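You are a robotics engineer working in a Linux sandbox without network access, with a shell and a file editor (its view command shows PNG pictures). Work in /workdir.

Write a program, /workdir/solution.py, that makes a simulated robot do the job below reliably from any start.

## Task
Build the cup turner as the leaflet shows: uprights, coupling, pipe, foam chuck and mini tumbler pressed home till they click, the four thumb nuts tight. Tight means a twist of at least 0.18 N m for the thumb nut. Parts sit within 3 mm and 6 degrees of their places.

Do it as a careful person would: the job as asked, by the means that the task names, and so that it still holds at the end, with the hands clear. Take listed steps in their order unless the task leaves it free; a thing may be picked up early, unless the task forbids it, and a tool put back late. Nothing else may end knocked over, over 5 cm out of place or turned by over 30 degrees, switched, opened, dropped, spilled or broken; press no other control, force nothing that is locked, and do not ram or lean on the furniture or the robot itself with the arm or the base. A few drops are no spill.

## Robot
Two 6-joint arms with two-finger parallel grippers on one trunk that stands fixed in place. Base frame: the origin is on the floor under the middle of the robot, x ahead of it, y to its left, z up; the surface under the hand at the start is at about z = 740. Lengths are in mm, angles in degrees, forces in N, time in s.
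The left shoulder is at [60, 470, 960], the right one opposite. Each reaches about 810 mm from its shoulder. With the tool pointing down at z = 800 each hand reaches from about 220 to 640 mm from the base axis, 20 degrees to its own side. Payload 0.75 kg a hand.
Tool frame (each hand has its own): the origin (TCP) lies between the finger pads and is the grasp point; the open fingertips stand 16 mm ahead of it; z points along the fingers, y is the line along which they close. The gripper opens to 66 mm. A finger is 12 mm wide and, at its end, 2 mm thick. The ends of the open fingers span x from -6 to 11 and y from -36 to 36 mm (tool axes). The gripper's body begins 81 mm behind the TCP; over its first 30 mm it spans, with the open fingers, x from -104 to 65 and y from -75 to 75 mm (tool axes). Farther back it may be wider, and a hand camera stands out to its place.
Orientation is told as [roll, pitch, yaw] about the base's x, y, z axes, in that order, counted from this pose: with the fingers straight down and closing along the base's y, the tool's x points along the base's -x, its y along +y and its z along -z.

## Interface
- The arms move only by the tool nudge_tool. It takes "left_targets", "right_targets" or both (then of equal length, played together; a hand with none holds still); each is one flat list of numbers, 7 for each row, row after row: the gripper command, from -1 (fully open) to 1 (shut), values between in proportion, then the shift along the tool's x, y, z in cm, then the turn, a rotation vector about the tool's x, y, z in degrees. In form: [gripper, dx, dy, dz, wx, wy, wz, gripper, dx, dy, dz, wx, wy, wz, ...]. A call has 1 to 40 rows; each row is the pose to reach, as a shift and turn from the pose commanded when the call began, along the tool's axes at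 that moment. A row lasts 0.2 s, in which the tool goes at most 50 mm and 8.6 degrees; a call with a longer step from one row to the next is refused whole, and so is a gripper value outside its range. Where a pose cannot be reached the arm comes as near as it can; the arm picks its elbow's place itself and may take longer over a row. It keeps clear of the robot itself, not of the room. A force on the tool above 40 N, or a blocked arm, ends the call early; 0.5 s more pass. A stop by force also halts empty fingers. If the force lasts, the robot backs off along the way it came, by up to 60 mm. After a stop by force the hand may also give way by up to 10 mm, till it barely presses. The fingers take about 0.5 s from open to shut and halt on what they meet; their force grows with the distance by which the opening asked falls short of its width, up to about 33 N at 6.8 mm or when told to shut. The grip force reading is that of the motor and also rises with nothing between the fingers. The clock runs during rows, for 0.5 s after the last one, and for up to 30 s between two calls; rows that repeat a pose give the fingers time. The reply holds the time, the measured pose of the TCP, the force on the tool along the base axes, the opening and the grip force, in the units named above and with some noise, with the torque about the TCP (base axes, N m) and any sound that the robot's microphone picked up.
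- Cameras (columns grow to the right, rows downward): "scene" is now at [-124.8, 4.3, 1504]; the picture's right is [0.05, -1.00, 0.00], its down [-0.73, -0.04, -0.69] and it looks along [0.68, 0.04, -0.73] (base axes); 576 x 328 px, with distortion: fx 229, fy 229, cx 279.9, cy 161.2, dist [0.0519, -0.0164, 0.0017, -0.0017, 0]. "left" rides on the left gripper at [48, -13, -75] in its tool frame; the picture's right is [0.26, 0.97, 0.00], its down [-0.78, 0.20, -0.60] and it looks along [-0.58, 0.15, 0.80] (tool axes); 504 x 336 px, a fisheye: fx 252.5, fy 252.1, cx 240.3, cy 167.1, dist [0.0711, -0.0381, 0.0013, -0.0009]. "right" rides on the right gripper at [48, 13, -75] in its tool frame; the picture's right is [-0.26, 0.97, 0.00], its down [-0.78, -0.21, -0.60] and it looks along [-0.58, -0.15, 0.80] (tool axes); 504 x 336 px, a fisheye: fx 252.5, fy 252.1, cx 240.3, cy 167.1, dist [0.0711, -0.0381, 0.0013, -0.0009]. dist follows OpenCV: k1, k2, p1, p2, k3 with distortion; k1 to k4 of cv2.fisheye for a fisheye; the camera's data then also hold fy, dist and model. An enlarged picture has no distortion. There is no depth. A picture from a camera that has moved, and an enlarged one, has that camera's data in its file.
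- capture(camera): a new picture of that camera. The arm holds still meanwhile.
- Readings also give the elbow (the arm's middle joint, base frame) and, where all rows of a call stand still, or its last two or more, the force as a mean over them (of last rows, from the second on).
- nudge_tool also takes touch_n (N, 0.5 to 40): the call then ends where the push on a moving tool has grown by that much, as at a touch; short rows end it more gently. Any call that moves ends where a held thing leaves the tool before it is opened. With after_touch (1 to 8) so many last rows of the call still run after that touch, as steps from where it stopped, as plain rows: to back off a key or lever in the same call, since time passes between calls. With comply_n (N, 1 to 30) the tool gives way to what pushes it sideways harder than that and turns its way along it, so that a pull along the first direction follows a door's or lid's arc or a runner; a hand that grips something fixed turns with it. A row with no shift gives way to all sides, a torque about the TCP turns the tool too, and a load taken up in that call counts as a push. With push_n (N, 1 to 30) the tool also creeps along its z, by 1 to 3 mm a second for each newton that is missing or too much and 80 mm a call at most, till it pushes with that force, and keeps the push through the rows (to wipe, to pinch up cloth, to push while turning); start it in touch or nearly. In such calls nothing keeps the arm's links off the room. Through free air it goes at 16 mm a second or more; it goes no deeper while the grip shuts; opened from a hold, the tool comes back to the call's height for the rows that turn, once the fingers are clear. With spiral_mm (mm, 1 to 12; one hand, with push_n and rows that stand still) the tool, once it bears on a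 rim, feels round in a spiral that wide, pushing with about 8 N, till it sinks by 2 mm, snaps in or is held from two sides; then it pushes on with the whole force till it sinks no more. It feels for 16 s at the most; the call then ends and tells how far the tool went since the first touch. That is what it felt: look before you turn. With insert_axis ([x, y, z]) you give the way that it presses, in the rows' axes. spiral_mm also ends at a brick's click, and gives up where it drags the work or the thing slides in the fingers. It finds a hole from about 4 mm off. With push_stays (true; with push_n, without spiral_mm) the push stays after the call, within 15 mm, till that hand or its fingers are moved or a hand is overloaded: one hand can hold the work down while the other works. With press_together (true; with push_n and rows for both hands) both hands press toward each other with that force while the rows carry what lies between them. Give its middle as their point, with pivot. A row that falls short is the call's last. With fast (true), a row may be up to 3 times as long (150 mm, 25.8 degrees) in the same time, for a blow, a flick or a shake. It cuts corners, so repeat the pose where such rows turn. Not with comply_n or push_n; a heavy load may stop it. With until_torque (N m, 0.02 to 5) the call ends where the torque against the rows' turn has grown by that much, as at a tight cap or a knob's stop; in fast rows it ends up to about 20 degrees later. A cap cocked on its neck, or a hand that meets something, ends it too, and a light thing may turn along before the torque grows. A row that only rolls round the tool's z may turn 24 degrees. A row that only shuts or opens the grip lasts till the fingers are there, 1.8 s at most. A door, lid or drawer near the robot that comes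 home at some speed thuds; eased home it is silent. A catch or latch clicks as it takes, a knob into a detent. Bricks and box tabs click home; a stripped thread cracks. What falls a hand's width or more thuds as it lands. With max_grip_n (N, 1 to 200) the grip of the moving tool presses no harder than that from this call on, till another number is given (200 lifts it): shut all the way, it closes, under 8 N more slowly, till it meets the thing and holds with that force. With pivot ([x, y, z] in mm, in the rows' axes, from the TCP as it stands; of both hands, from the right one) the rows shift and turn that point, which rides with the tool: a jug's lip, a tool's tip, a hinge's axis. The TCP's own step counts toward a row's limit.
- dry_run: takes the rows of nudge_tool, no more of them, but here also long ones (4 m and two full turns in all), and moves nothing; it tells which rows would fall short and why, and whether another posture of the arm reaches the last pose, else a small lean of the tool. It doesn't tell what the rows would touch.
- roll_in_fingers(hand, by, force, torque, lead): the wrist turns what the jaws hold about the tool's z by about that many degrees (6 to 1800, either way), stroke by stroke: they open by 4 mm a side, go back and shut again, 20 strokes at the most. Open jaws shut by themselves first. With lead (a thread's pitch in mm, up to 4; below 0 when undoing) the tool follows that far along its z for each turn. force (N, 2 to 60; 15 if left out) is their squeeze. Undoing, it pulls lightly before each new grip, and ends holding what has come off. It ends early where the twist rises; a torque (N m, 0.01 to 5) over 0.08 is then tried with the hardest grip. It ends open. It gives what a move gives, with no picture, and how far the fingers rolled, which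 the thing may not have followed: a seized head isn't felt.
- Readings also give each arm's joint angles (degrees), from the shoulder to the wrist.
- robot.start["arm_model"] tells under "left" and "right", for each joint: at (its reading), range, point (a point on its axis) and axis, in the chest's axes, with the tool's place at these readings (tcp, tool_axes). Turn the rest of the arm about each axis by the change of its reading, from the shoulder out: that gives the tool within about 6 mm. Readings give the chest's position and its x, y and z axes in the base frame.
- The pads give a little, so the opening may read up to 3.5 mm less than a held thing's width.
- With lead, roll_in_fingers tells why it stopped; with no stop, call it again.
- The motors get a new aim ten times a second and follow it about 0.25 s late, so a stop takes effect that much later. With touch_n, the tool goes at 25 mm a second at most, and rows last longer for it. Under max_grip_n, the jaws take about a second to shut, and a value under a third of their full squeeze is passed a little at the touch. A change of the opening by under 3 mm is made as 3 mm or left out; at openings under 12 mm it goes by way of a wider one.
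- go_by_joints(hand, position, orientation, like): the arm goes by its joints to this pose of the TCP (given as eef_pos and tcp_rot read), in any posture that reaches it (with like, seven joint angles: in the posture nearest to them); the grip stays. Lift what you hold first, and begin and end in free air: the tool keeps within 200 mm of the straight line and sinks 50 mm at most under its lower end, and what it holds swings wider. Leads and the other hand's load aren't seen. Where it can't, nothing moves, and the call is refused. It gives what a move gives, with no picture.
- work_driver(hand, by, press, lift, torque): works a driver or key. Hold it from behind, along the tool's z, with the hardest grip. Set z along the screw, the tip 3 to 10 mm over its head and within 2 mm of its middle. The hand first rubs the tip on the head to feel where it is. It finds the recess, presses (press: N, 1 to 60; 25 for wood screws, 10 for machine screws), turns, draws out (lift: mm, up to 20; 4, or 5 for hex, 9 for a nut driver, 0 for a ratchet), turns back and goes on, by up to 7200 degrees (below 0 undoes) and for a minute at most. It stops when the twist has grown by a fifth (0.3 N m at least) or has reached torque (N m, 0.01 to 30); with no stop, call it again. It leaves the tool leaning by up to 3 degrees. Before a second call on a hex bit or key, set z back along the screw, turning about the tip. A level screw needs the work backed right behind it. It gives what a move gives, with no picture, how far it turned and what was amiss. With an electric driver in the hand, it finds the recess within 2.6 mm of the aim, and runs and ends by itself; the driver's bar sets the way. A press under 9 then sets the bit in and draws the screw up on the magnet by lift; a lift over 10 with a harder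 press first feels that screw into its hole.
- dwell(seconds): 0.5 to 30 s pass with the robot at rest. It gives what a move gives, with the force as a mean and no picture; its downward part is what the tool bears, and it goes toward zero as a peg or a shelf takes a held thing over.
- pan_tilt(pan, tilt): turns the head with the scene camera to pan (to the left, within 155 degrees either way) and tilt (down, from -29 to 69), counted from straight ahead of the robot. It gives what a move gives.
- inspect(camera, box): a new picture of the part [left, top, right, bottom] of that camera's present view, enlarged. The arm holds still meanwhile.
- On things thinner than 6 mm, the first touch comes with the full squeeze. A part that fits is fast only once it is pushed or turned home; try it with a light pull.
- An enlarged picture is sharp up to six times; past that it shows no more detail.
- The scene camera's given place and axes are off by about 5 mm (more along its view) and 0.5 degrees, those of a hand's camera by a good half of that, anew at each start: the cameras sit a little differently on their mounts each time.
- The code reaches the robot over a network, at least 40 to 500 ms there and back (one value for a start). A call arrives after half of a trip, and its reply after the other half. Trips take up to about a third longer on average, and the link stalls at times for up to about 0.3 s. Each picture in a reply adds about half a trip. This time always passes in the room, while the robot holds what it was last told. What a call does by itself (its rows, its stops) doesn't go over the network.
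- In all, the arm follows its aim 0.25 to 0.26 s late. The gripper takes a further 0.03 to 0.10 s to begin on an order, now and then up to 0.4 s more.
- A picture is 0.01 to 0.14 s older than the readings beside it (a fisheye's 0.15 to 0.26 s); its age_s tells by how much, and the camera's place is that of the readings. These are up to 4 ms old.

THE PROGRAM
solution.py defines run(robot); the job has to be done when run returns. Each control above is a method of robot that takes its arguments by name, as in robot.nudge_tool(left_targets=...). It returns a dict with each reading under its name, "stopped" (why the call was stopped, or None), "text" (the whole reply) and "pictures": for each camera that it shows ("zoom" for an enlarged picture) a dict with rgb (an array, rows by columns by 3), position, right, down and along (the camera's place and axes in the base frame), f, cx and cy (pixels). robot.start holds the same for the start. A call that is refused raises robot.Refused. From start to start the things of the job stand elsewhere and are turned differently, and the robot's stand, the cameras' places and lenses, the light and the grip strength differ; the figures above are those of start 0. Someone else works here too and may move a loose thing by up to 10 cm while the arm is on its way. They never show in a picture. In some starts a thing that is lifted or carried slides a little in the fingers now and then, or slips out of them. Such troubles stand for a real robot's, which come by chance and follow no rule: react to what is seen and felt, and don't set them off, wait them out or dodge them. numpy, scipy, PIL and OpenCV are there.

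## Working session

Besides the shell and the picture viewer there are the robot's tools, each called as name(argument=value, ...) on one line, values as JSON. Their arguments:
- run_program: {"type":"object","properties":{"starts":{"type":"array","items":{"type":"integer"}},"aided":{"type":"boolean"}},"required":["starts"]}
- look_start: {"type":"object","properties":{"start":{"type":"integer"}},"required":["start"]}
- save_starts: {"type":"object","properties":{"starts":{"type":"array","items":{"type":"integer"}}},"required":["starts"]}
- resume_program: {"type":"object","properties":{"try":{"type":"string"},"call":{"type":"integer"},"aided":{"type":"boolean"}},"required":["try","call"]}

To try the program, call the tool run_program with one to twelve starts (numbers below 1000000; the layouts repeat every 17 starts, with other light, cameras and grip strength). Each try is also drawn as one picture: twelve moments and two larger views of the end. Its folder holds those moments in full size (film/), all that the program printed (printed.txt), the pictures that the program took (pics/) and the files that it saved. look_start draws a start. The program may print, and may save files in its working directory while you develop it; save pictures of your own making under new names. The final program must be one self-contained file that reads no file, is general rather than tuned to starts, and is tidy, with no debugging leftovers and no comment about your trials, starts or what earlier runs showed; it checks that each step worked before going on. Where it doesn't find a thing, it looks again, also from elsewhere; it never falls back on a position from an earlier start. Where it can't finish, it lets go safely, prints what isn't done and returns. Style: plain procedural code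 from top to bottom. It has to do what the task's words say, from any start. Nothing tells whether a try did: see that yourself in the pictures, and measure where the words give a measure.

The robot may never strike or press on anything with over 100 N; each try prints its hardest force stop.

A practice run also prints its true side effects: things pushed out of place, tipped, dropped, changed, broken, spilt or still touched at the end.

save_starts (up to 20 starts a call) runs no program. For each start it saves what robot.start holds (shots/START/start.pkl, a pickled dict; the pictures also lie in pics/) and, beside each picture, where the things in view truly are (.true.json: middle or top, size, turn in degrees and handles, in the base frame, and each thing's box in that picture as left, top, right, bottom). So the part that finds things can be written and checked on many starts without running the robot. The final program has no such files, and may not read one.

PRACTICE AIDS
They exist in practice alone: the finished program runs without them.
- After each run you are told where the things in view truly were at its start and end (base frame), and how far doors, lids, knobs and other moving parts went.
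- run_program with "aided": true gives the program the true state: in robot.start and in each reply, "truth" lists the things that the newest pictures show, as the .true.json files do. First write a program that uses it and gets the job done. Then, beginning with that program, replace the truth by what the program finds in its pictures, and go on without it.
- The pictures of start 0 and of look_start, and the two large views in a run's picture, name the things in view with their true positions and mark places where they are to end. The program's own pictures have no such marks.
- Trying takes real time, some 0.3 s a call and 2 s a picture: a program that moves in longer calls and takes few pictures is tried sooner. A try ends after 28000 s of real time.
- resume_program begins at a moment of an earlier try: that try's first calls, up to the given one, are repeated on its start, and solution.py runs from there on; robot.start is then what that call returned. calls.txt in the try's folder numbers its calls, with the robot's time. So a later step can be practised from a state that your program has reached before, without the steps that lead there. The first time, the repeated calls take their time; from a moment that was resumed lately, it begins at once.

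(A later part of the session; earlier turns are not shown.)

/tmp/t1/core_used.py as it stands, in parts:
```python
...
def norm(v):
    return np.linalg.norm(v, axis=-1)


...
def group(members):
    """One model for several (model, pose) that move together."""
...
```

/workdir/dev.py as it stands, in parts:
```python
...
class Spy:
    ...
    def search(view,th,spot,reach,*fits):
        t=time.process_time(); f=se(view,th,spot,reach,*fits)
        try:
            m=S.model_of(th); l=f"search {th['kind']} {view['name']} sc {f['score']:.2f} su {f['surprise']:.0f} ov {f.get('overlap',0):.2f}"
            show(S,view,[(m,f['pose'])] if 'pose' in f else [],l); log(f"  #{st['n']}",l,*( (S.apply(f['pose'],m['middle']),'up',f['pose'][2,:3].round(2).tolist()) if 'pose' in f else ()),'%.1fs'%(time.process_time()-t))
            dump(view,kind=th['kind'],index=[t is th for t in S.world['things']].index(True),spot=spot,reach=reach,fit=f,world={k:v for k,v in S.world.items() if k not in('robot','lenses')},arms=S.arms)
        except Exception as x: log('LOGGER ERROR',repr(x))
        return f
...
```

```bash
cd /workdir; python /tmp/crop.py 051_start217 283 284 286 287; cat src/i_grips.py | sed -n '95,206p'; sed -n '/^def fit_near/,/^def snap/p' src/g_look.py | head -80
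```

```text
    """How awkward it is for a hand to come to the tool pose of each grip and leave by a way, or the reverse; infinite where it can't.
    Where two hands meet, each keeps to its side of y = divide."""
    openings, slack = np.repeat([(open_width(grip), grip["slack"]) for grip in grips], len(tools) // len(grips), 0).T
    costs = np.zeros(len(tools)) if divide is not None else (angle_between(tools[:, :3, 2], -Z) / 40) ** 2
    room, leeway = np.full(len(tools), 20.0), np.full(len(tools), 4.0)
    checks = [(0, 0), (STANDOFF, 0), (0, 1), (10, 0), (25, 0), (0, 0.01), (0, 0.25), (0, 0.6)]
    k = np.arange(len(tools))
    for back, out in checks:
        if len(k):
            room[k] = np.minimum(room[k], joint_room(joints_for(hand, shift(out * way_out) @ tools[k] @ shift(0, 0, -back))) + slack[k])
            k = k[room[k] > 0]
    for back, out in checks:
        points = GRIPPER[:, :3] + GRIPPER[:, 4:] * Y * (openings[k, None, None] - 10 * bool(out))
        centres = apply(shift(out * way_out) @ tools[k] @ shift(0, 0, -back), points)
        gap = gaps(centres, GRIPPER[:, 3], things, 20)
        if divide is not None:
            gap = np.minimum(gap, np.sign(SHOULDERS[hand][1]) * (centres[..., 1] - divide) - GRIPPER[:, 3])
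        leeway[k] = np.minimum(leeway[k], ((gap + slack[k, None]) / LEEWAY).min(1, initial=4))
        k = k[leeway[k] > 0.9]
    costs[k] += 4 / leeway[k] - 1 + 12 / (room[k] + 3)
    return np.where(np.isin(np.arange(len(tools)), k), costs, np.inf)


def grip_costs(hand, thing, grips, place):
    """For each grip, the least cost of it with the thing at a place, and the tool's pose for that. Poses that have failed are shunned."""
    tools = place["pose"] @ symmetries(thing["kind"]) @ np.array([grip["tool"] for grip in grips])[:, None]
    flat = tools.reshape(-1, 4, 4)
    costs = tool_costs(hand, flat, grips, place["way out"], standing_things(thing), place.get("divide"))
    for failed in thing["failed"]:
        costs += 6 * (norm(to_vector(inverse(failed) @ flat)) < 25)
    costs = (costs + np.abs(joints_for(hand, flat) - joints(hand)).max(1) / 300).reshape(tools.shape[:2])
    return costs.min(1) + [grip["cost"] / 2 for grip in grips], tools[np.arange(len(grips)), costs.argmin(1)]


def free_spots(thing):
    """Level places on the table or the base with room for a thing: for both hands, for each, and some more of each sort."""
    base, size = the("base"), np.sort(MODELS[thing["kind"]]["high"] - MODELS[thing["kind"]]["low"])[-1] / 2
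    grid = np.array(list(itertools.product(np.arange(world["front"] + size + 20, 700, 12), np.arange(-500, 600, 12), [world["table"]])))
    if size < 20:
        grid = np.r_[grid, apply(base["pose"], list(itertools.product(range(-100, 150, 8), (-53, 53), [BASE_TOP])))]
    things = standing_things(thing)
    ring = np.c_[arc((0, 0), size + 2, 0, 330, 12), np.full(12, 7.5)]
    grid = grid[gaps(grid[:, None] + np.r_[ring, ring * [0.5, 0.5, 1]], 0, things, 10).min(1) > 3]
    heights = np.array([30, 60, 100, 140.0])
    room = gaps(grid[:, None] + heights[:, None] * Z, 0.5 * heights + 5, things, 20).min(1)
    reaches = np.array([norm((grid - SHOULDERS[hand])[:, :2]) for hand in HANDS]).T
    spots = []
    for limits in ((550, 570), (430, 2000), (2000, 430), (540, 660), (680, 540)) * 3 * bool(len(grid)):
        crowding = np.sum([norm(grid - spot) < 30 for spot in spots], 0)
        spots.append(grid[np.argmin(np.maximum(reaches - limits, 0).max(1) - np.minimum(0.5 * room, 4 * room) + 1e3 * crowding + 0.02 * reaches.sum(1))])
    return spots


def stopovers(thing):
    """Places where a thing can change grips, in lots of rising effort: in the air between the hands, or set down."""
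    kind, model = thing["kind"], MODELS[thing["kind"]]
    if kind in DIVIDES and (kind != "thumb nut" or thing["pose"][2, 2] < 0.9):
        yield [{"pose": shift(world["front"] + inward, 0, world["table"] + 200) @ turn(X, a) @ shift(0, 0, -z), "way out": 10 * Z,
                "divide": 0, "cost": 3 - inward / 30} for inward in (90, 40, -10) for a in (90, -90) for z in DIVIDES[kind]]
    spots = free_spots(thing)
    safe = [spot for spot in spots if spot[2] < world["table"] + 1 and spot[0] > world["front"] + 60]
    for rests, some in ((RESTS[kind][:1], spots[:5]), (RESTS[kind][:1], spots[5:]), (RESTS[kind][1:3], safe[:3])):
        lot = []
        for spot, R in itertools.product(some, rest_orientations(kind, 30, rests)):
            low = apply(R, model["hull"] - model["middle"])[:, 2].min() - 3 * (kind == "washer")
            lot.append(dict(pose=shift(spot - low * Z) @ R @ shift(-model["middle"]), cost=1, **{"way out": 25 * Z}))
        yield lot


def lying_place(thing):
    return thing.get("stopover") or {"pose": thing["pose"], "way out": thing.get("way out", 25 * Z)}


def easiest_grip(thing):
    """The hand, the grip and the tool's pose with which a thing is best taken where it lies, or None."""
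    grips = new_grips(thing)
    costs, tools = zip(*[grip_costs(hand, thing, grips, lying_place(thing)) for hand in HANDS])
    h, g = np.unravel_index(np.argmin(costs), np.shape(costs))
    return (HANDS[h], grips[g], tools[h][g]) if np.isfinite(costs[h][g]) else None


def plan(thing, seat):
    """The next leg of the best way to bring a thing to its seat: a hand, its grip, and the place and tool pose
    at which that hand takes the thing or, if it holds it already, to which it brings it."""
    holder = holder_of(thing)
    grips = new_grips(thing) + ([present_grip(thing)] if holder else [])
    unfit = np.where([grip["firm"] for grip in grips], 0, np.inf)
    here, places, costs, tools = lying_place(thing), [], [], []
    for lot in itertools.chain([[here, seat]], stopovers(thing)):
        for place in lot:
            options = [grip_costs(hand, thing, grips, place) for hand in HANDS]
            places.append(place), costs.append([option[0] for option in options]), tools.append([option[1] for option in options])
        reach = np.array(costs)
        bring = np.full(reach.shape, np.inf)
        bring[1] = reach[1] + unfit
        for _ in range(4):
            take = (reach + bring.min(0))[..., :len(GRIPS[thing["kind"]])]
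            for k, place in enumerate(places[2:], 2):
                onward = take[k].min(1)
                bring[k] = reach[k] + 6 + place["cost"] + (onward[::-1, None] if "divide" in place else onward.min())
        if holder and "divide" not in here:
            h = HANDS.index(holder)
            k = bring[:, h, -1].argmin()
            if np.isfinite(bring[k, h, -1]):
                return holder, grips[-1], places[k], tools[k][h][-1]
        else:
            take[0, [hand == holder for hand in HANDS]] = np.inf
            h, g = np.unravel_index(take[0].argmin(), take[0].shape)
            if np.isfinite(take[0, h, g]):
                return HANDS[h], grips[g], here, tools[0][h][g]
    thing["cornered"] += 1
    raise OutOfReach(f"no grip on the {thing['kind']} leads to its place")
def fit_near(views, model, T, doubt):
    """The best fit of a model that is within its doubt of pose T."""
    reach, middle, starts = reach_of(doubt), apply(T, model["middle"]), [T]
    for view in views:
        steps = np.random.default_rng(0).multivariate_normal(np.zeros(6), doubt, 12)
        sight = middle - view["camera"][:3, 3]
        steps[:, :3] = np.outer(steps[:, :3] @ unit(sight), unit(sight))
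        change = (np.radians(norm(steps[:, 3:])) + norm(steps[:, :3]) / norm(sight)).mean() * model["radius"] * view["f"] / norm(sight)
        tries = [T, *moved(T, middle, np.stack([steps, -steps])[:, :int(change / 1.5)].reshape(-1, 6))] if change > 3 else [T]
        hits = [hit for guess in tries for hit in best_shifts(view, model, guess, reach, blur=2.5)]
        starts += [start for _, start in sorted(hits, key=lambda hit: -hit[0])[:4 // len(views)]]
    best = max((refine(views, model, T, doubt, start) for start in starts), key=merit)
    return max(best, refine(views, model, T, doubt, best["pose"], (6, 5, 4, 3, 2, 1.3, 1, 1)), key=merit)


def merit(fit):
    return fit["score"] - 0.004 * fit["surprise"] + 0.4 * fit.get("overlap", 0)


def mounted():
    return [thing for thing in world["things"] if "on base" in thing]


def model_of(thing):
    """A thing's model; that of the base takes in all that is on it, and so does that of a tray till the survey is over."""
    if thing["kind"] != "base":
        return (STOCKED if thing["kind"] in TRAYS and not world["surveyed"] else MODELS)[thing["kind"]]
    return dict(group([(MODELS["base"], np.eye(4))] + [(MODELS[part["kind"]], part["on base"]) for part in mounted()]), coloured=MODELS["base"])


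def put(thing, T):
    """Notes where a thing is, or with None that this is not known."""
    thing["pose"] = T
    for part in mounted() if thing["kind"] == "base" else []:
        part["pose"] = None if T is None else T @ part["on base"]


def rest_orientations(kind, step, rests):
    """The ways a kind of thing can lie, at headings some degrees apart."""
    found = []
    for up in rests:
        turns = SYMMETRY.get(kind, 1) if up[:2] == (0, 0) else 1
        headings = FACING[kind] + np.arange(-35, 36, step) if kind in FACING else np.arange(0, 360 / turns, step) if turns < ROUND else [0]
        found += [turn(Z, a) @ aligning(np.array(up, float), Z) for a in headings]
    return found


def let_down(kind, T, way):
    """Pose T, slid along a way till the thing lies on top of the build, or on the base, a tray or the table."""
    model = MODELS[kind]
    supports = [thing for thing in standing_things() if kind not in ("base", "leaflet", *TRAYS)]
    foot = np.r_[apply(T, model["middle"])[:2], apply(T, model["hull"])[:, 2].min()]
    offsets = np.outer(world["table"] + np.arange(150, -0.1, -0.5) - foot[2], way / way[2])
    build = [thing for thing in supports if "on base" in thing]
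    met = offsets[gaps(foot + offsets, 0, build, 2, False) < 0]
    if len(met) and gaps(apply(T, SKINS[kind]) + met[0] + 1.5 * Z, 0, build, 2, False).min() > 0:
        return shift(met[0]) @ T
    grounds = [thing for thing in supports if thing["kind"] in ("base", *TRAYS)]
    touching = gaps(apply(T, SKINS[kind]) + offsets[-61:, None], 0, grounds, 2, False).min(1) < 0.1
    return shift(offsets[touching.argmax() - 61 if touching.any() else -1]) @ T


def with_colour(fit, view, model, tint):
    """A fit, also judged by how well its outline parts the tinted pixels from the rest."""
    inside = silhouette(view, model.get("coloured", model), fit["pose"])
    rim = cv2.dilate(inside, np.ones((2 * int(0.1 * np.sqrt(inside.sum())) + 3,) * 2)) - inside
    within, without = ((tint * mask).sum() / (mask.sum() + 1) for mask in (inside, rim))
    return dict(fit, score=fit["score"] * min(1, 0.5 + 1.5 * within), overlap=within - without)


def search(view, thing, spot, reach, *fits):
    """The best fit of a thing lying in any way near a spot, or of the fits given. The best is also tried end for end."""
    kind, model, view, tint = thing["kind"], model_of(thing), aimed_at(view, thing), unexplained(view, thing)
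    per_mm = view["f"] / apply(inverse(view["camera"]), spot)[2]
    tinted = dict(view, edges=view["edges"] * np.maximum(cv2.dilate(tint, np.ones((7, 7))), 0.4 * (kind in FACING))[..., None], blurred={}, covers=())
    step, blur = np.clip(600 / model["radius"], 5, 15), max(2, round(0.035 * model["radius"] * per_mm))
    hits, fits = [], [with_colour(fit, view, model, tint) for fit in fits]
    for R in rest_orientations(kind, step, RESTS[kind] + LEANS.get(kind, [])):
        T = let_down(kind, shift(spot) @ R @ shift(-MODELS[kind]["middle"]), unit(spot - view["camera"][:3, 3]))
        hits += best_shifts(tinted, model, T, reach, 1, blur)
```

View /tmp/m.jpg

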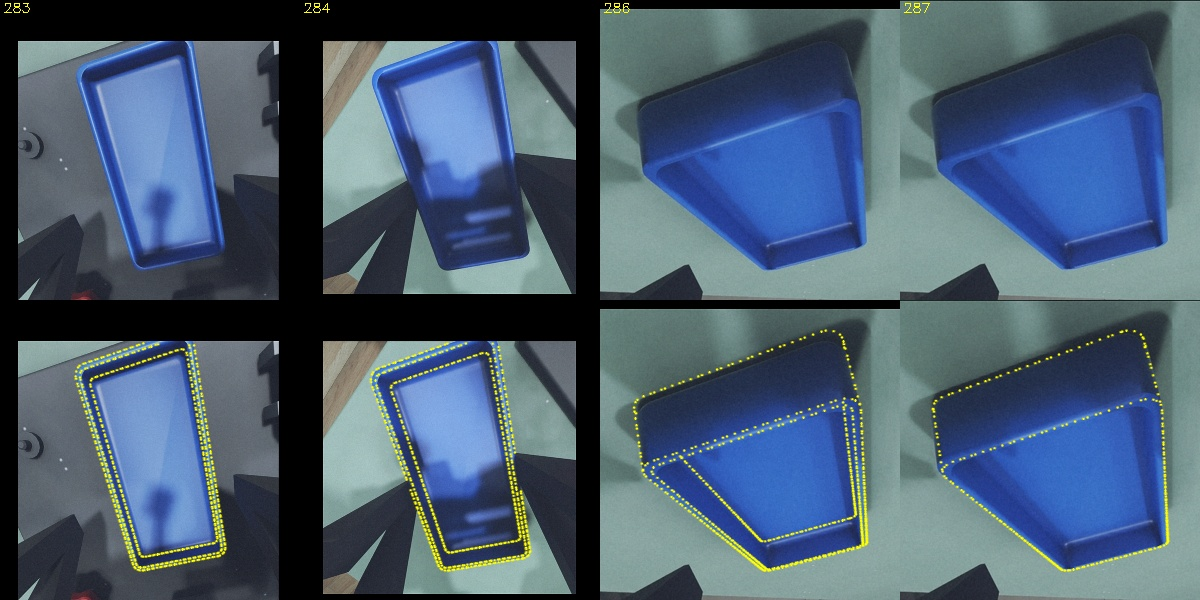

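```bash
cd /workdir; sed -n '/^def search/,$p' src/g_look.py; grep -n "RESTS\|LEANS\|SYMMETRY" src/c_parts.py src/i_grips.py; sed -n '/^RESTS/,/^FACING/p' src/c_parts.py; sed -n 1,94p src/i_grips.py
```

```text
def search(view, thing, spot, reach, *fits):
    """The best fit of a thing lying in any way near a spot, or of the fits given. The best is also tried end for end."""
    kind, model, view, tint = thing["kind"], model_of(thing), aimed_at(view, thing), unexplained(view, thing)
    per_mm = view["f"] / apply(inverse(view["camera"]), spot)[2]
    tinted = dict(view, edges=view["edges"] * np.maximum(cv2.dilate(tint, np.ones((7, 7))), 0.4 * (kind in FACING))[..., None], blurred={}, covers=())
    step, blur = np.clip(600 / model["radius"], 5, 15), max(2, round(0.035 * model["radius"] * per_mm))
    hits, fits = [], [with_colour(fit, view, model, tint) for fit in fits]
    for R in rest_orientations(kind, step, RESTS[kind] + LEANS.get(kind, [])):
        T = let_down(kind, shift(spot) @ R @ shift(-MODELS[kind]["middle"]), unit(spot - view["camera"][:3, 3]))
        hits += best_shifts(tinted, model, T, reach, 1, blur)
    tilt = np.clip(400 / model["radius"] - 2, 0.3, 12)
    starts = [T for _, T in sorted(hits, key=lambda hit: -hit[0])[:12]]
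    for _ in range(2):
        for T in starts:
            T = let_down(kind, T, unit(apply(T, MODELS[kind]["middle"]) - view["camera"][:3, 3]))
            fit = refine([view], model, T, doubt_of((8, 8, 3), (tilt, tilt, step)), None, (7, 5, 4, 3, 2, 1.5, 1, 1))
            fits.append(with_colour(fit, view, model, tint))
        starts = [turn(Z, 180, apply(fit["pose"], MODELS[kind]["middle"])) @ fit["pose"] for fit in sorted(fits, key=merit)[-1:]]
    return max(fits, key=merit, default=NO_FIT)


def unexplained(view, thing):
    """Which pixels have a thing's colour and belong to nothing else of a like colour."""
    tint = likeness(view, thing["kind"])
    for s in SIDES if view["name"] in HANDS else ():
        finger = dict(hull=finger_section(s, 0) + finger_section(s, 72))
        tint *= 1 - silhouette(view, finger, tool_pose(view["name"]) @ shift(0, s * arms[view["name"]]["opening"] / 2, 0))
    for known in standing_things(thing):
        (ours, our_spread), (theirs, their_spread) = COLOURS[thing["kind"]], COLOURS[known["kind"]]
        alike = norm(np.subtract(ours, theirs) / np.add(our_spread, their_spread)) < 1.5
        if known["kind"] not in TRAYS and (alike or "on base" not in known):
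            mask = cv2.dilate(silhouette(view, MODELS[known["kind"]], known["pose"]), np.ones((3, 3)))
            tint[mask > 0] *= 0.5 if known["kind"] == "base" and thing["kind"] not in TRAYS else 0
    return tint


def table_views():
    """Views of the whole table. Their novelty is high near edges that were not there at the end of the survey."""
    views = [snap("scene", np.array([(x, y + s * 270, world["table"]) for x in (world["front"] + 20, world["front"] + 560) for s in SIDES]))
             for y in (440, 0, -440)]
    for view, earlier in zip(views, world["surveyed"]):
        fresh = (norm(view["edges"]) > 0.6) & (cv2.dilate(norm(earlier["edges"]), np.ones((5, 5))) < 0.3)
        view["novelty"] = 0.12 + np.minimum(15 * cv2.GaussianBlur(fresh.astype(np.float32), (0, 0), 4), 1)
    return views


def colour_spots(views, thing):
    """Places on the table where a thing's colour gathers, the likeliest first."""
    model, cell = MODELS[thing["kind"]], 3.0
    grid = np.stack(np.meshgrid(np.arange(0, 620 if thing["kind"] == "leaflet" else 520, cell) + world["front"], np.arange(-1300, 0, cell) + world["wall"],
                                [world["table"] + (model["middle"][2] if len(RESTS[thing["kind"]]) == 1 else 15)], indexing="ij"), -1)[:, :, 0]
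    tint = np.zeros(grid.shape[:2], np.float32)
    for view in views:
        pixels = project(view, grid)
        tint = np.maximum(tint, sample(unexplained(view, thing) * view.get("novelty", 1), pixels) * in_picture(view, pixels))
    width = 0.4 * model["radius"] / cell
    tint = cv2.GaussianBlur(tint, (0, 0), width) - 0.7 * cv2.GaussianBlur(tint, (0, 0), 3 * width)
    peaks = (tint >= cv2.dilate(tint, np.ones((2 * int(width) + 7,) * 2))) & (tint > 0.25 * tint.max())
    return grid[peaks][np.argsort(-tint[peaks])]


def misses_near(thing, point):
    """How often a thing was not there when a hand came for it near a point."""
    return sum(norm((point - miss)[:2]) < 25 for miss in thing["misses"])


def best_find(thing, views, first=()):
    """The best fit of a thing at some first spots, and at those that have its colour in some views.
    A doubtful fit far from its spot may be cut off by the picture's rim, so it gets a picture of its own."""
    radius, best = MODELS[thing["kind"]]["radius"], NO_FIT
    for spot in [*first, *colour_spots(views, thing)[:6]]:
        for _ in range(2):
            fit = search(snap(views[0]["name"], around(spot, radius + 30)), thing, spot, 0.4 * radius + 15)
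            if not fit["score"]:
                break
            aimed, spot = spot, apply(fit["pose"], MODELS[thing["kind"]]["middle"])
            sight = np.r_[unit(spot - views[0]["camera"][:3, 3]), 0, 0, 0]
            fit["doubt"] = fit["doubt"] + 12 ** 2 * np.outer(sight, sight)
            fit["surprise"] += 40 * (misses_near(thing, spot) // 2) * (thing["kind"] in GRIPS and thing["kind"] != "base")
            best = max(best, fit, key=merit)
            if merit(best) > 0.7:
                return best
            if norm(spot - aimed) < 45:
                break
    return best


def hand_views(point):
    """Views from the free hands: of a point, and then of the rest of the table."""
    for place in [point, *([world["front"] + 170, y, world["table"]] for y in (130, -130, 400, -400))]:
        hand = HANDS[int(place[1] < 0)]
        if arms[hand]["held"]:
            continue
        with contextlib.suppress(Setback):
            T, q = viewpoints(hand, place, 330, 50)
            travel(hand, T[np.argmin(angle_between((T @ arms[hand]["mount"])[:, :3, 2], -Z) + np.abs(q - joints(hand)).max(1) / 10)], 40)
            yield snap(hand, around(place, 300))
            park(hand)


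def find(thing, views, also=(), convincing=lambda fit: fit["score"] >= 0.3):
    """Looks over the whole table for a thing; as long as it is in doubt, also in further views."""
    last = thing["pose"]
    put(thing, None)
    best = best_find(thing, views, [] if last is None else [apply(let_down(thing["kind"], last, -Z), MODELS[thing["kind"]]["middle"])])
    for view in also if merit(best) < 0.5 else ():
        best = max(best, best_find(thing, [view]), key=merit)
        if merit(best) > 0.55:
            break
    if not convincing(best):
        put(thing, last)
        world["unfound"].append(thing["kind"])
        raise Lost(f"the {thing['kind']} was not found", thing)
    put(thing, best["pose"])
    thing.update(doubt=best["doubt"] + doubt_of((3, 3, 2), 1), sure=False, lost=False)
src/c_parts.py:77:SYMMETRY = {"left tray": 2, "right tray": 2, "drip pan": 2, "motor upright": 2, "pipe upright": 2, "motor clamp": 2, "pipe clamp": 2,
src/c_parts.py:82:RESTS = {
src/c_parts.py:92:LEANS = {"thumb nut": [tuple(spin(axis, tilt) @ Z) for tilt in (14, 28, 44, 64, 90, 155) for axis in (X, Y)]}
src/i_grips.py:66:    count = SYMMETRY.get(kind, 1)
src/i_grips.py:156:    for rests, some in ((RESTS[kind][:1], spots[:5]), (RESTS[kind][:1], spots[5:]), (RESTS[kind][1:3], safe[:3])):
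RESTS = {
    **dict.fromkeys(("leaflet", "base", "left tray", "right tray", "washer"), [UPRIGHT]),
    **dict.fromkeys(("motor upright", "pipe upright"), [UPRIGHT, ON_FACE, ON_EDGE]),
    **dict.fromkeys(("motor clamp", "pipe clamp"), [UPRIGHT, ON_FACE, ON_EDGE, INVERTED]),
    **dict.fromkeys(("coupling", "foam chuck", "tumbler"), [ON_FACE, UPRIGHT, INVERTED]),
    "drip pan": [UPRIGHT, INVERTED, ON_EDGE, ON_FACE], "cord peg": [ON_FACE, UPRIGHT], "pipe": [(1, 0, 0.015)],
    "motor": [ON_FACE, UPRIGHT, (0.69, 0, -0.72)], "thumb nut": [UPRIGHT, INVERTED, ON_EDGE, (0, 0.81, 0.59)],
}

# Thumb nuts that have come off their pins also lean on them, or on the tray's rim, at any angle.
LEANS = {"thumb nut": [tuple(spin(axis, tilt) @ Z) for tilt in (14, 28, 44, 64, 90, 155) for axis in (X, Y)]}

LYING = turn(Y, 90)

# Where the parts are kept, in their tray's frame.
TRAYS = {
    "left tray": [("motor upright", shift(-80, 89, 9 + TENON)), ("pipe upright", shift(-8, 89, 9 + TENON)),
                  ("motor", shift(48, 89, 37) @ LYING), ("coupling", shift(53, -31, 30) @ LYING),
                  ("motor clamp", shift(-80, -31, 9)), ("pipe clamp", shift(-8, -31, 9))]
                 + [("washer", shift(x, -123, 19)) for x in (-81, -27, 27, 81)],
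    "right tray": [("drip pan", shift(-50, -50, 9)), ("foam chuck", shift(-95, 38, 35) @ LYING),
                   ("tumbler", shift(5, 38, 40) @ LYING), ("pipe", shift(-96, 116, 32) @ LYING)]
                  + [("cord peg", shift(x, -50, 11)) for x in (56, 92)]
                  + [("thumb nut", shift(x, -120, 14) @ turn(Z, 90)) for x in (-81, -27, 27, 81)],
}

STOCKED = {tray: dict(group([(MODELS[kind], T) for kind, T in [(tray, np.eye(4)), *stock] if kind != "thumb nut"]), coloured=MODELS[tray])
           for tray, stock in TRAYS.items()}

# The things that face the robot, and about which heading that gives them.
FACING = {"leaflet": 0, "left tray": -90, "right tray": -90}


# ---------------------------------------------------------------- choosing grips

STANDOFF = 45.0
LEEWAY = 0.6 + 0.25 * GRIPPER[:, 3]


def grips_at(point, closing, width, depth, best, spread=180, firm=True, cost=0.0, pad=FINGER_X):
    """Grips that close along an axis at a point, with the fingertips some depth past it. They come from the best
    direction or up to spread degrees beside it; only firm ones will do for fitting the part."""
    grips = []
    for angle, side in itertools.product(range(-min(spread, 165), spread + 1, 15), SIDES):
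        ahead = spin(closing, angle) @ best
        R = np.c_[np.cross(side * closing, ahead), side * closing, ahead]
        grips.append(dict(tool=pose(R, point - R @ [pad, 0, FINGER_TIP - depth]), width=width, firm=firm, slack=0, cost=cost + abs(angle) / 60))
    return grips


def clamp_grips(half, height, beside):
    return (grips_at((0, 0, height - 5), X, 2 * half, 3, -Z, 60)
            + grips_at((0, beside, height / 2), X, 2 * half, 4, -Z, firm=False)
            + [grip for y in (beside, 42) for grip in grips_at((0, y, height / 2), Z, height, 4, -Y, 135, False)])


def upright_grips(half, groove):
    """Across its thickness or, for when it lies flat, at a corner beside the groove, where it swings upright as it is lifted."""
    corners = [dict(grip, swings=True) for s in SIDES
               for grip in grips_at((s * (half - 3), 24.7 + groove / 2, AXIS_HEIGHT - 3), Y, 50.6 - groove, 3, -unit(s * X + Z), 45, False, 1)]
    return grips_at((0, 0, 57), X, 2 * half, 3, -Z, 45) + grips_at((0, 28, 39), X, 2 * half, 4, -Y, firm=False) + corners


def rod_grips(radius, places, depth, spread=45, **options):
    """Grips across a round part. Those from which the hand's camera faces its open end are better."""
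    return [dict(grip, cost=grip["cost"] + 0.3 * k + 3 * (grip["tool"][2, 0] < 0))
            for k, z in enumerate(places) for grip in grips_at((0, 0, z), Y, 2 * radius, depth, X, spread, **options)]


GRIPS = {
    "base": [grip for x, s, (beside, deep) in itertools.product((PIPE_X, MOTOR_X), SIDES, ((0, 11), (-4, 7), (4, 7)))
             for grip in grips_at((x + beside, s * 47.7, BASE_TOP - deep), Y, 34.6, 0, -Z, 45, cost=abs(x) / 4.5 + abs(beside) / 2)]
            + grips_at((-150.7, 0, BASE_TOP - 10), X, 18.6, 2, -Z, 45, cost=28),
    "cord peg": grips_at((0, 0, 60), Y, 8, 8, -Z, 90) + grips_at((0, 0, 50), Y, 8, 2.5, X, 15, False, 1),
    "drip pan": grips_at((0, 0, 11), Y, 56, 2, -Z, 45) + grips_at((0, 0, 8), Y, 56, 2, Z, 45, False)
                + grips_at((42, 0, 9), Y, 56, 2, -X, 90, False),
    "motor upright": upright_grips(16, 14.1),
    "pipe upright": upright_grips(10, 11.2),
    "motor": grips_at((-14, 0, 11), Z, 22, 5, X, 45) + rod_grips(25, [11], 6, 180, firm=False),
    "motor clamp": clamp_grips(16, 36, 34),
    "pipe clamp": clamp_grips(10, 22, 24),
    "washer": grips_at((0, 0, 1.5), Y, 16.4, 3.5, -Z, 15) + grips_at((0, 0, 1.5), Y, 16.4, 0.3, -Z, 0, cost=2),
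    "thumb nut": grips_at((0, 0, 12), Y, 27, 9, -Z, 0, pad=0) + grips_at((0, 0, 12), Y, 27, 3, -Z, firm=False)
                 + grips_at((0, 0, 12), X, 31, 3, -Z, firm=False, cost=1) + grips_at((0, 0, 2), X, 16, 2.2, Z, 60, False, 1),
    "coupling": rod_grips(9, [12], 5) + rod_grips(7.5, [28], 3.5) + rod_grips(9, [12], 3, 180, firm=False),
    "pipe": rod_grips(13.3, [10], 6) + rod_grips(10.7, [122, 140, 100, 45, 174], 6, firm=False),
    "foam chuck": rod_grips(22, [22], 7) + rod_grips(22, [20], 5, 180, firm=False),
    "tumbler": rod_grips(27, [56, 41], 7) + rod_grips(27, [63, 19], 5, 180, firm=False),
}


# Where along a part two hands can meet to hand it over.
DIVIDES = {"cord peg": (35, 25), "pipe": (92, 66), "thumb nut": (5.6,)}


def symmetries(kind):
    count = SYMMETRY.get(kind, 1)
    turns = turn(Z, np.arange(count) * 360 / count)
    return np.r_[turns, turns @ turn(X, 180, MODELS[kind]["middle"])] if kind in ("cord peg", "washer") else turns


def open_width(grip):
    return min(grip["width"] + 14, 66)


def fits_part(kind, grip):
    """Whether the open gripper can come to a grip without meeting the part itself."""
    centres = apply(grip["tool"] @ shift(np.outer([0, 10, 20, 35], -Z)), gripper_points(open_width(grip)))
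    return (distance(MODELS[kind], centres) - GRIPPER[:, 3] > 0.5 * LEEWAY).all()


GRIPS = {kind: [grip for grip in grips if fits_part(kind, grip)] for kind, grips in GRIPS.items()}


def new_grips(thing):
    """The grips to choose from. Each time that none of them would do, they may come a little closer to all limits."""
    return [dict(grip, slack=min(thing["cornered"], 2)) for grip in GRIPS[thing["kind"]]]


def present_grip(thing):
    """The grip as it has turned out. As it is there already, it may come a little closer to all limits than a new one."""
    return dict(thing["grip"], tool=inverse(thing["in hand"]), slack=2)


def tool_costs(hand, tools, grips, way_out, things, divide=None):
```

```bash
cd /workdir; python - <<'E'
import re,glob
# scores of held pegs at the seat, and shifts, for all recent runs
for f in sorted(glob.glob('runs/0[45]*_start*/log.txt')):
    t=open(f).read()
    if '=== SEAT 2' not in t: continue
    t=t[:t.index('=== SEAT 2')]
    out=[]; on=False; first=True
    for l in t.split('\n'):
        if 'PLAN cord peg' in l: on=' seat ' in l; out.append('|' if on else '')
        elif on and '# ' not in l and 'cord peg' in l and ' sc ' in l and first:
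            m=re.search(r'sc (\S+) su (\S+) \[(.*?)\]',l); v=[float(x) for x in m.group(3).split()]
            out.append('%s/%.1f'%(m.group(1),(v[3]**2+v[4]**2)**.5)); first=False
        elif 'held seen' in l: first=True
        elif 'work_in' in l: on=False; out.append('L'+l.split('left')[1].split()[0])
    print(f[5:-8],' '.join(o for o in out if o))
E
```

```text
041_start44 | 0.78/1.5 0.74/0.2 0.74/0.1 L-0.2 | 0.69/0.0 0.65/0.2 0.66/0.0 L-0.9
041_start45 | 0.59/0.9 0.58/0.1 0.62/0.1 0.63/0.0 L0.6 | 0.66/1.0 0.65/0.2 L2.0
041_start46 | 0.75/0.7 0.74/0.2 L0.6 | 0.73/0.6 0.69/0.2 L0.4
041_start49 | 0.78/1.0 0.73/0.8 0.73/1.1 0.75/1.4 L13.0 | 0.77/4.3 0.72/1.3 0.70/0.7 L0.8 | 0.72/1.7 0.67/0.5 L-0.1
043_start58 | 0.53/0.5 0.47/1.1 0.45/0.4 L0.1 | 0.65/1.0 0.76/0.2 L0.5
043_start64 | 0.62/1.1 0.62/0.1 0.59/0.0 L-0.4 | 0.61/0.6 0.61/0.0 L0.2
043_start65 | 0.41/0.1 0.40/0.1 L0.7 | 0.51/0.2 0.51/0.2 L0.0
049_start75 | 0.37/0.2 0.40/0.1 L0.7 | 0.39/0.2 0.42/0.1 L0.5
049_start77 | 0.70/0.6 0.66/0.1 L0.3 | 0.64/0.3 0.61/0.3 L-0.6
049_start81 | 0.42/0.9 0.51/0.6 L0.4 | 0.44/0.2 0.47/0.2 L0.2
049_start82 | 0.41/0.3 0.43/0.1 L0.6 | 0.50/0.4 0.51/0.0 0.50/0.1 L1.6
051_start217 | 0.29/1.2 | 0.42/0.7 0.42/0.2 0.45/0.1 L-0.1 | 0.30/2.3 0.32/2.3 0.34/1.9 0.34/2.1 L8.3 | 0.32/3.5 0.34/1.6 0.31/0.1 L13.1 | 0.32/0.7 0.46/1.4 0.35/0.1 L13.0 | 0.31/3.1 0.36/1.2 L10.0 | 0.20/2.3 | 0.24/3.1 0.18/1.7 | 0.21/0.9 0.32/0.6
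051_start218 | 0.42/0.1 0.43/0.1 L0.6 | 0.58/0.4 0.55/0.2 L0.8
051_start222 | 0.72/0.7 0.72/0.1 L0.7 | 0.67/0.1 0.59/0.2 0.60/0.0 L-0.7
051_start223 | 0.77/0.7 0.74/0.2 L0.6 | 0.69/0.2 0.66/0.1 L0.5
051_start224 | 0.75/0.2 0.74/0.1 0.69/0.0 0.72/0.1 L2.1 | 0.70/0.6 0.67/0.1 L2.0
051_start226 | 0.55/0.6 0.57/0.1 0.57/0.1 L0.6 | 0.52/0.9 0.51/0.1 0.54/0.1 0.52/0.0 L0.2
051_start227 | 0.80/1.3 0.73/0.3 L-0.2 | 0.74/0.6 0.67/0.3 L-1.3
051_start230 | 0.76/0.8 0.75/1.6 0.76/0.1 L0.2 | 0.71/0.4 0.67/0.0 L0.6
```

```bash
cd /workdir; cat > /tmp/dr.py <<'E'
import re,glob,numpy as np,collections
from scipy.spatial.transform import Rotation as R
np.set_printoptions(precision=1,suppress=True)
st=collections.defaultdict(list)
for f in sorted(glob.glob('runs/0[45]*_start*/log.txt')):
    on=False; kind=None; looks=[]; cur=[]
    for l in open(f):
        m=re.search(r'PLAN (.*?) (left|right) w',l)
        if m: on=' seat ' in l; kind=m.group(1); looks=[]; cur=[]
        elif on and re.search(r'#\d+ '+kind,l):
            m=re.search(r'sc (\S+) su (\S+) \[(.*?)\]',l); cur.append((float(m.group(1)),np.array([float(x) for x in m.group(3).split()])))
        elif on and 'held seen' in l and cur:
            best=cur[0]
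            for k,c in enumerate(cur[1:]):
                if c[0]>best[0]+(0.1 if k==0 else 0.15): best=c
            looks.append(best); cur=[]
        elif on and 'work_in' in l and looks:
            on=False; left=float(l.split('left')[1].split()[0])
            later=sum((x[1] for x in looks[1:]),np.zeros(6))
            st[kind].append((f[5:-8],left,looks[0][0],looks[0][1],later,len(looks)))
for k,v in st.items():
    a=np.array([[np.linalg.norm(x[3][:3]),np.linalg.norm(x[3][3:]),np.linalg.norm(x[4][:3]),np.linalg.norm(x[4][3:])] for x in v])
    print(k,len(v),'median',np.median(a,0),'max',a.max(0))
    for x,b in zip(v,a):
        if b[2]>2 or b[3]>2.5: print('    ',x)
E
python /tmp/dr.py
```

```text
thumb nut 69 median [0.5 0.2 0.  0.1] max [2.8 3.9 0.2 1.3]
cord peg 42 median [0.7 0.6 0.2 0.2] max [2.5 4.3 2.5 6.3]
     ('051_start217', 8.3, 0.3, array([-1.8,  1.1,  1.3, -0.4,  2.3,  0. ]), array([-2.2, -0.2, -1.2, -0.6,  6.3,  0.3]), 4)
drip pan 18 median [0.6 0.7 0.3 0.9] max [2.  1.8 2.2 1.8]
     ('049_start81', 0.3, 0.45, array([-0.2, -1.1, -0.6,  1.6,  0.9,  0.1]), array([ 0. ,  0.2, -2.2, -1.8, -0.1, -0.2]), 2)
     ('051_start224', -0.3, 0.45, array([ 0.3, -0.8, -0.2,  0.4,  0.1, -0.2]), array([ 0.2,  1.7, -1.3, -0.2, -0.5, -0.5]), 3)
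motor upright 20 median [0.6 0.7 0.5 0.4] max [ 4.6 12.   5.1  3.3]
     ('051_start218', 1.5, 0.44, array([ 0. ,  0.1, -0.1,  0.3,  1.1,  0.8]), array([ 0. , -0.3, -5.1, -0.4, -3.2, -0.6]), 3)
pipe upright 18 median [0.8 0.7 0.4 0.4] max [1.5 1.3 1.  1.3]
motor 18 median [0.6 0.5 0.  0.1] max [5.1 1.1 1.7 0.5]
motor clamp 18 median [0.4 0.5 0.2 0.3] max [ 3.7  1.7 29.8  2.4]
     ('043_start65', -0.2, 0.37, array([ 0.5,  0.1, -0. , -0.9,  1.1, -0.5]), array([29.8, -0.3,  0.9, -0.3,  0.3,  0.4]), 3)
washer 70 median [0.6 1.5 0.3 0.5] max [2.4 3.7 1.4 2.5]
     ('041_start44', 2.5, 0.48, array([ 0.2, -0.1, -0.3,  0.4,  1. ,  0. ]), array([-0.1, -0.2,  0.3,  1.4,  2.1,  0. ]), 4)
coupling 18 median [1.  1.  0.2 0.2] max [2.4 2.6 1.6 1. ]
pipe 18 median [0.9 0.5 0.5 0.4] max [4.7 1.6 1.5 1.6]
pipe clamp 16 median [0.4 0.5 0.2 0.2] max [1.7 1.8 0.5 1.3]
foam chuck 16 median [1.5 0.3 0.2 0.1] max [12.1 10.3 11.5 10.7]
     ('041_start46', -0.8, 0.35, array([-0. , -0.9, -1.8,  0.2,  0. , -0.2]), array([ 0.3, -0.5,  2.2,  0.2, -0.2,  0. ]), 3)
     ('049_start77', -0.6, 0.4, array([ 0.5, -7.5, -0.1, 10.3, -0.1,  0.4]), array([-0.2,  7.5, -0.2, -6.2, -0.2, -0.5]), 4)
     ('051_start222', -0.3, 0.42, array([ -0.4,  -6.6, -10.1,   8.7,  -0.4,  -0.4]), array([  0.8,   6.7,   9.3, -10.7,   0.7,   0.5]), 3)
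     ('051_start223', 1.0, 0.31, array([ 0.2,  4. ,  0.4, -3.6,  0.2,  0.6]), array([-0.4, -0.7,  2.1,  1.3, -0.2, -0.5]), 3)
     ('051_start227', -0.8, 0.37, array([-0.1,  0.1, -0.6, -0.4,  0. , -0.1]), array([ 0.2, -0.8,  2.3,  0.2, -0.1, -0.1]), 3)
tumbler 18 median [0.5 0.4 0.1 0.1] max [1.5 0.9 1.1 0.7]
```

```bash
cd /workdir; cat >> /tmp/dr.py <<'E'
print()
for k,v in st.items():
    a=np.array([x[3] for x in v if np.linalg.norm(x[3])<6 and np.linalg.norm(x[4])<6]); b=np.array([x[4] for x in v if np.linalg.norm(x[3])<6 and np.linalg.norm(x[4])<6])
    print(k,'slope xy %.2f z %.2f rot %.2f'%((a[:,:2]*b[:,:2]).sum()/(a[:,:2]**2).sum(),(a[:,2]*b[:,2]).sum()/(a[:,2]**2).sum(),(a[:,3:]*b[:,3:]).sum()/(a[:,3:]**2).sum()), 'rms first',np.sqrt((a**2).mean(0)),'later',np.sqrt((b**2).mean(0)))
E
python /tmp/dr.py | tail -14; grep -n "in hand" src/*.py | cut -c1-170; cat src/k_base.py
```

```text
thumb nut slope xy 0.04 z 0.01 rot 0.08 rms first [0.3 0.3 0.7 0.5 0.6 0.2] later [0.  0.  0.1 0.2 0.2 0.1]
cord peg slope xy -0.03 z 0.12 rot -0.05 rms first [0.4 0.6 0.8 1.  0.7 0.1] later [0.2 0.3 0.3 0.6 0.4 0. ]
drip pan slope xy -0.47 z 0.25 rot -0.25 rms first [0.2 0.5 0.7 0.7 0.5 0.2] later [0.1 0.7 0.7 0.7 0.6 0.2]
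motor upright slope xy -0.15 z 0.24 rot -0.01 rms first [0.6 0.2 0.6 0.4 0.3 0.4] later [0.4 0.1 0.7 0.3 0.3 0.2]
pipe upright slope xy -0.30 z 0.16 rot -0.45 rms first [0.5 0.2 0.7 0.4 0.4 0.4] later [0.3 0.2 0.4 0.3 0.4 0.3]
motor slope xy 0.13 z 0.07 rot 0.05 rms first [0.4 0.1 1.3 0.5 0.3 0.2] later [0.2 0.1 0.4 0.1 0.2 0.1]
motor clamp slope xy -0.00 z -0.15 rot -0.31 rms first [0.3 0.2 1.  0.5 0.5 0.1] later [0.1 0.2 0.4 0.6 0.6 0.1]
washer slope xy -0.01 z 0.15 rot 0.27 rms first [0.3 0.3 0.7 0.7 1.6 0. ] later [0.2 0.2 0.4 0.4 0.7 0. ]
coupling slope xy 0.23 z 0.13 rot 0.00 rms first [0.2 0.4 1.1 1.3 0.  0.5] later [0.1 0.3 0.3 0.3 0.  0.3]
pipe slope xy -0.10 z 0.24 rot 0.11 rms first [0.5 0.8 1.8 0.6 0.1 0.4] later [0.2 0.3 0.7 0.5 0.1 0.3]
pipe clamp slope xy -0.22 z -0.01 rot 0.02 rms first [0.3 0.1 0.6 0.5 0.4 0.2] later [0.2 0.1 0.2 0.6 0.3 0.1]
foam chuck slope xy -0.08 z -0.28 rot -0.31 rms first [0.2 1.4 1.2 1.  0.1 0.4] later [0.2 0.3 1.1 0.4 0.1 0.1]
tumbler slope xy -0.20 z 0.24 rot 0.28 rms first [0.3 0.5 0.4 0.3 0.1 0.3] later [0.1 0.3 0.3 0.2 0.1 0.2]
src/e_arms.py:80:            put(arm["held"], tool_pose(hand) @ arm["held"]["in hand"])
src/f_paths.py:40:    load = apply(held["in hand"], SKINS[held["kind"]]) if held else np.zeros((0, 3))
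src/f_paths.py:84:        things = things + [dict(load, pose=arm_poses(other(hand), posture)[0] @ load["in hand"])]
src/i_grips.py:91:    return dict(thing["grip"], tool=inverse(thing["in hand"]), slack=2)
src/j_handle.py:67:        thing.update({"pose": best["pose"], "in hand": inverse(tool) @ best["pose"]})
src/j_handle.py:72:    return norm(step_between(taken, thing["in hand"], MODELS[thing["kind"]]["middle"]) * [1, 1, 1, 0.6, 0.6, 0.6]) > 5
src/j_handle.py:128:    thing.update({"grip": grip, "in hand": from_vector(miss * [1, 0, 1, 0, 1, 0]) @ inverse(tool) @ thing["pose"]})
src/j_handle.py:147:    kind, taken = thing["kind"], thing["in hand"]
src/j_handle.py:154:        tool = tool @ taken @ inverse(thing["in hand"])
src/j_handle.py:155:        settle(hand, shift(4 * Z) @ tool, apply(thing["in hand"], MODELS[kind]["middle"]), Z, 1.5, 1.2)
src/k_base.py:112:            tools = route @ inverse(base["in hand"])
src/l_fit.py:65:    inside, taken = entered(thing, seat), thing["in hand"]
src/l_fit.py:72:        goal = askew @ seated(thing, seat) @ inverse(thing["in hand"])


# ---------------------------------------------------------------- moving the base to where both hands reach it

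# Distances from a shoulder that are easy and just possible for fitting a part, and the cost of handing it over.
REACHES = {"thumb nut": (535, 570, 1), "washer": (550, 615, 20), "cord peg": (570, 720, 3), "pipe": (570, 700, 3)}
SLIDING_COST = 5.0
BASE_RIM = np.array([(x, y, 5.0) for x in np.linspace(-160, 160, 23) for y in np.linspace(-65, 65, 9) if abs(x) == 160 or abs(y) == 65])


def on_table(x, y, angle):
    x, y, angle = np.broadcast_arrays(x, y, angle)
    return pose(spin(Z, angle), np.stack([x, y, np.full(x.shape, world["table"])], -1))


def crowding(places):
    """How much the base would be in the way of other things at each of some places; loose parts matter less than the rest,
    but need room for the fingers. Its pan end had better not stand out over the table's edge."""
    things, rim = standing_things(the("base"), *mounted()), apply(places, BASE_RIM)
    fixed = [thing for thing in things if thing["kind"] in ("leaflet", *TRAYS)]
    zones = ((4, 12, fixed), (1, 12, things), (0.3, 40, standing_things(the("base"), *mounted(), *fixed)))
    return (sum(weight * (room - gaps(rim, 0, some, room, False).min(-1)) for weight, room, some in zones)
            + np.maximum(TRUNK_FRONT - 5 - rim[..., 0].min(-1), 0) + 0.03 * np.maximum(world["front"] - apply(places, 160 * X)[..., 0], 0))


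def reach_cost(seat, places):
    """How awkward a seat is to reach with the base at each of some places, for the hand beside the part's tray or the other one."""
    kind = seat["kind"]
    easy, farthest, handover = REACHES.get(kind, (560, 680, 20))
    costs = []
    for hand in HANDS:
        away = norm((apply(places @ seat["place"], MODELS[kind]["middle"] * (kind != "pipe" or hand == "right")) - SHOULDERS[hand])[:, :2])
        costs.append(7 * (np.maximum(away - easy, 0) / (farthest - easy)) ** 2 + 20 * (away > farthest)
                     + handover * all(kind != stocked for stocked, _ in TRAYS[hand + " tray"]))
    shunned = [20 * (norm(places[:, :2, 3] - spot) < 20) for spot in seat["shunned"]]
    return np.min(costs, 0) + np.sum(shunned, 0)


def station(seats):
    """Where the base is best for the first of the seats still to fill, given that sliding it is an effort too.
    It stands across the robot, with its motor end on the left."""
    x, y = np.array(list(itertools.product(world["front"] + np.arange(62, 140, 8), np.arange(-200, 300, 6)))).T
    places = np.r_[[the("base")["pose"]], on_table(x, y, -90)]
    crowded = crowding(places)
    drawbacks = 0.1 * crowded + 20 * (crowded > 35)
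    drawbacks[0] = min(drawbacks[0], 0.3) + 50 * (abs(wrapped(heading(places[0]) + 90)) > 8 or places[0, 0, 3] < world["front"] + 50)
    total = np.zeros(len(places))
    for seat in reversed(seats):
        total = reach_cost(seat, places) + drawbacks + 0.002 * places[:, 0, 3] + np.minimum(total, total.min() + SLIDING_COST)
    return places[np.argmin(total + SLIDING_COST * (np.arange(len(places)) > 0))]


def base_route(goal):
    """Places that lead the base to its goal: it slides, turns where there is room, and slides again."""
    start = the("base")["pose"]
    angle = wrapped(heading(goal) - heading(start))
    ends = np.array([[*start[:2, 3], heading(start)], [*goal[:2, 3], heading(start)]])
    routes = []
    for by in (angle, angle - 360 * np.sign(angle)):
        last = ends[1] + [0, 0, by]
        routes.append([ends[0], last])
        for x, y in itertools.product(goal[0, 3] + np.arange(0, 151, 50), goal[1, 3] + np.arange(-90, 91, 30)):
            routes.append([ends[0], [x, y, ends[0, 2]], [x, y, last[2]], last])
    paths = [np.vstack([np.linspace(a, b, int(norm(np.subtract(b, a) * [1, 1, 2]) / 12) + 2) for a, b in itertools.pairwise(route)]) for route in routes]
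    stretch = [np.maximum(np.min([norm(path[:, :2] - shoulder[:2]) for shoulder in SHOULDERS.values()], 0) - 510, 0) for path in paths]
    costs = [len(path) + crowding(on_table(*path.T)).sum() + beyond[1:] @ np.abs(np.diff(path[:, 2])) / 400 for path, beyond in zip(paths, stretch)]
    return on_table(*paths[np.argmin(costs)].T)


def base_grips():
    """Grips on the walls of the base's mortises, on the uprights that stand in it and on the clamps that are screwed to them."""
    nuts = sum(part["kind"] == "thumb nut" for part in mounted())
    fast = ["motor upright", "pipe upright"] + ["motor clamp", "pipe clamp"][:nuts // 2]
    return GRIPS["base"] + [dict(grip, tool=part["on base"] @ grip["tool"]) for part in mounted() if part["kind"] in fast
                            for grip in GRIPS[part["kind"]] if grip["firm"]]


def reachable_count(hand, tools):
    """How many of the tool poses, from the first on, an arm can pass through in one go."""
    q = joints_for(hand, tools)
    fine = (joint_room(q) > 2) & np.r_[True, np.abs(np.diff(q, axis=0)).max(1) < 25]
    fine &= arm_gaps(hand, q, 40, standing_things(the("base"), *mounted()), None, 6).min(1) > 3
    return np.argmin(np.r_[fine, False])


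def move_base(seats):
    """Brings the base to its station, grip by grip, or as near as it will come. While it is light it is carried, later it is slid."""
    base, away = the("base"), np.inf
    lift = shift(0, 0, 15 if len(mounted()) < 4 else 4)
    if base["lost"]:
        raise Setback("the base was not found")
    for attempt in range(10):
        put(base, level(base["pose"]))
        goal = station(seats)
        before, away = away, norm(step_between(base["pose"], goal, np.zeros(3)) * [1, 1, 1, 2, 2, 2])
        if away < 7 + attempt or before - 3 < away < 25:
            return
        for hand in HANDS:
            put_away(hand)
        route, grips, options = base_route(goal), base_grips(), []
        tools = np.array([grip["tool"] for grip in grips])
        for hand in HANDS:
            costs = tool_costs(hand, base["pose"] @ tools, grips, np.zeros(3), standing_things(base))
            options += [(cost + grip["cost"] - 30 * reachable_count(hand, lift @ route @ grip["tool"]) / len(route), hand, grip)
                        for cost, grip in zip(costs, grips) if np.isfinite(cost)]
        if not options:
            return
        _, hand, grip = min(options, key=lambda option: option[0])
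        make_room(hand)
        take(hand, base, grip, base["pose"] @ grip["tool"], np.zeros(3))
        if arms[hand]["held"]:
            tools = route @ inverse(base["in hand"])
            tools = tools[:max(reachable_count(hand, lift @ tools), 1)]
            glide(hand, lift @ tool_pose(hand), 40, False)
            follow(hand, np.vstack([joints(hand), joints_for(hand, lift @ tools[1:])]), 100, False)
            glide(hand, tools[-1], 30, False)
            let_go(hand)
            look_at(hand, base)
    raise Setback("the base could not be brought within reach")
```

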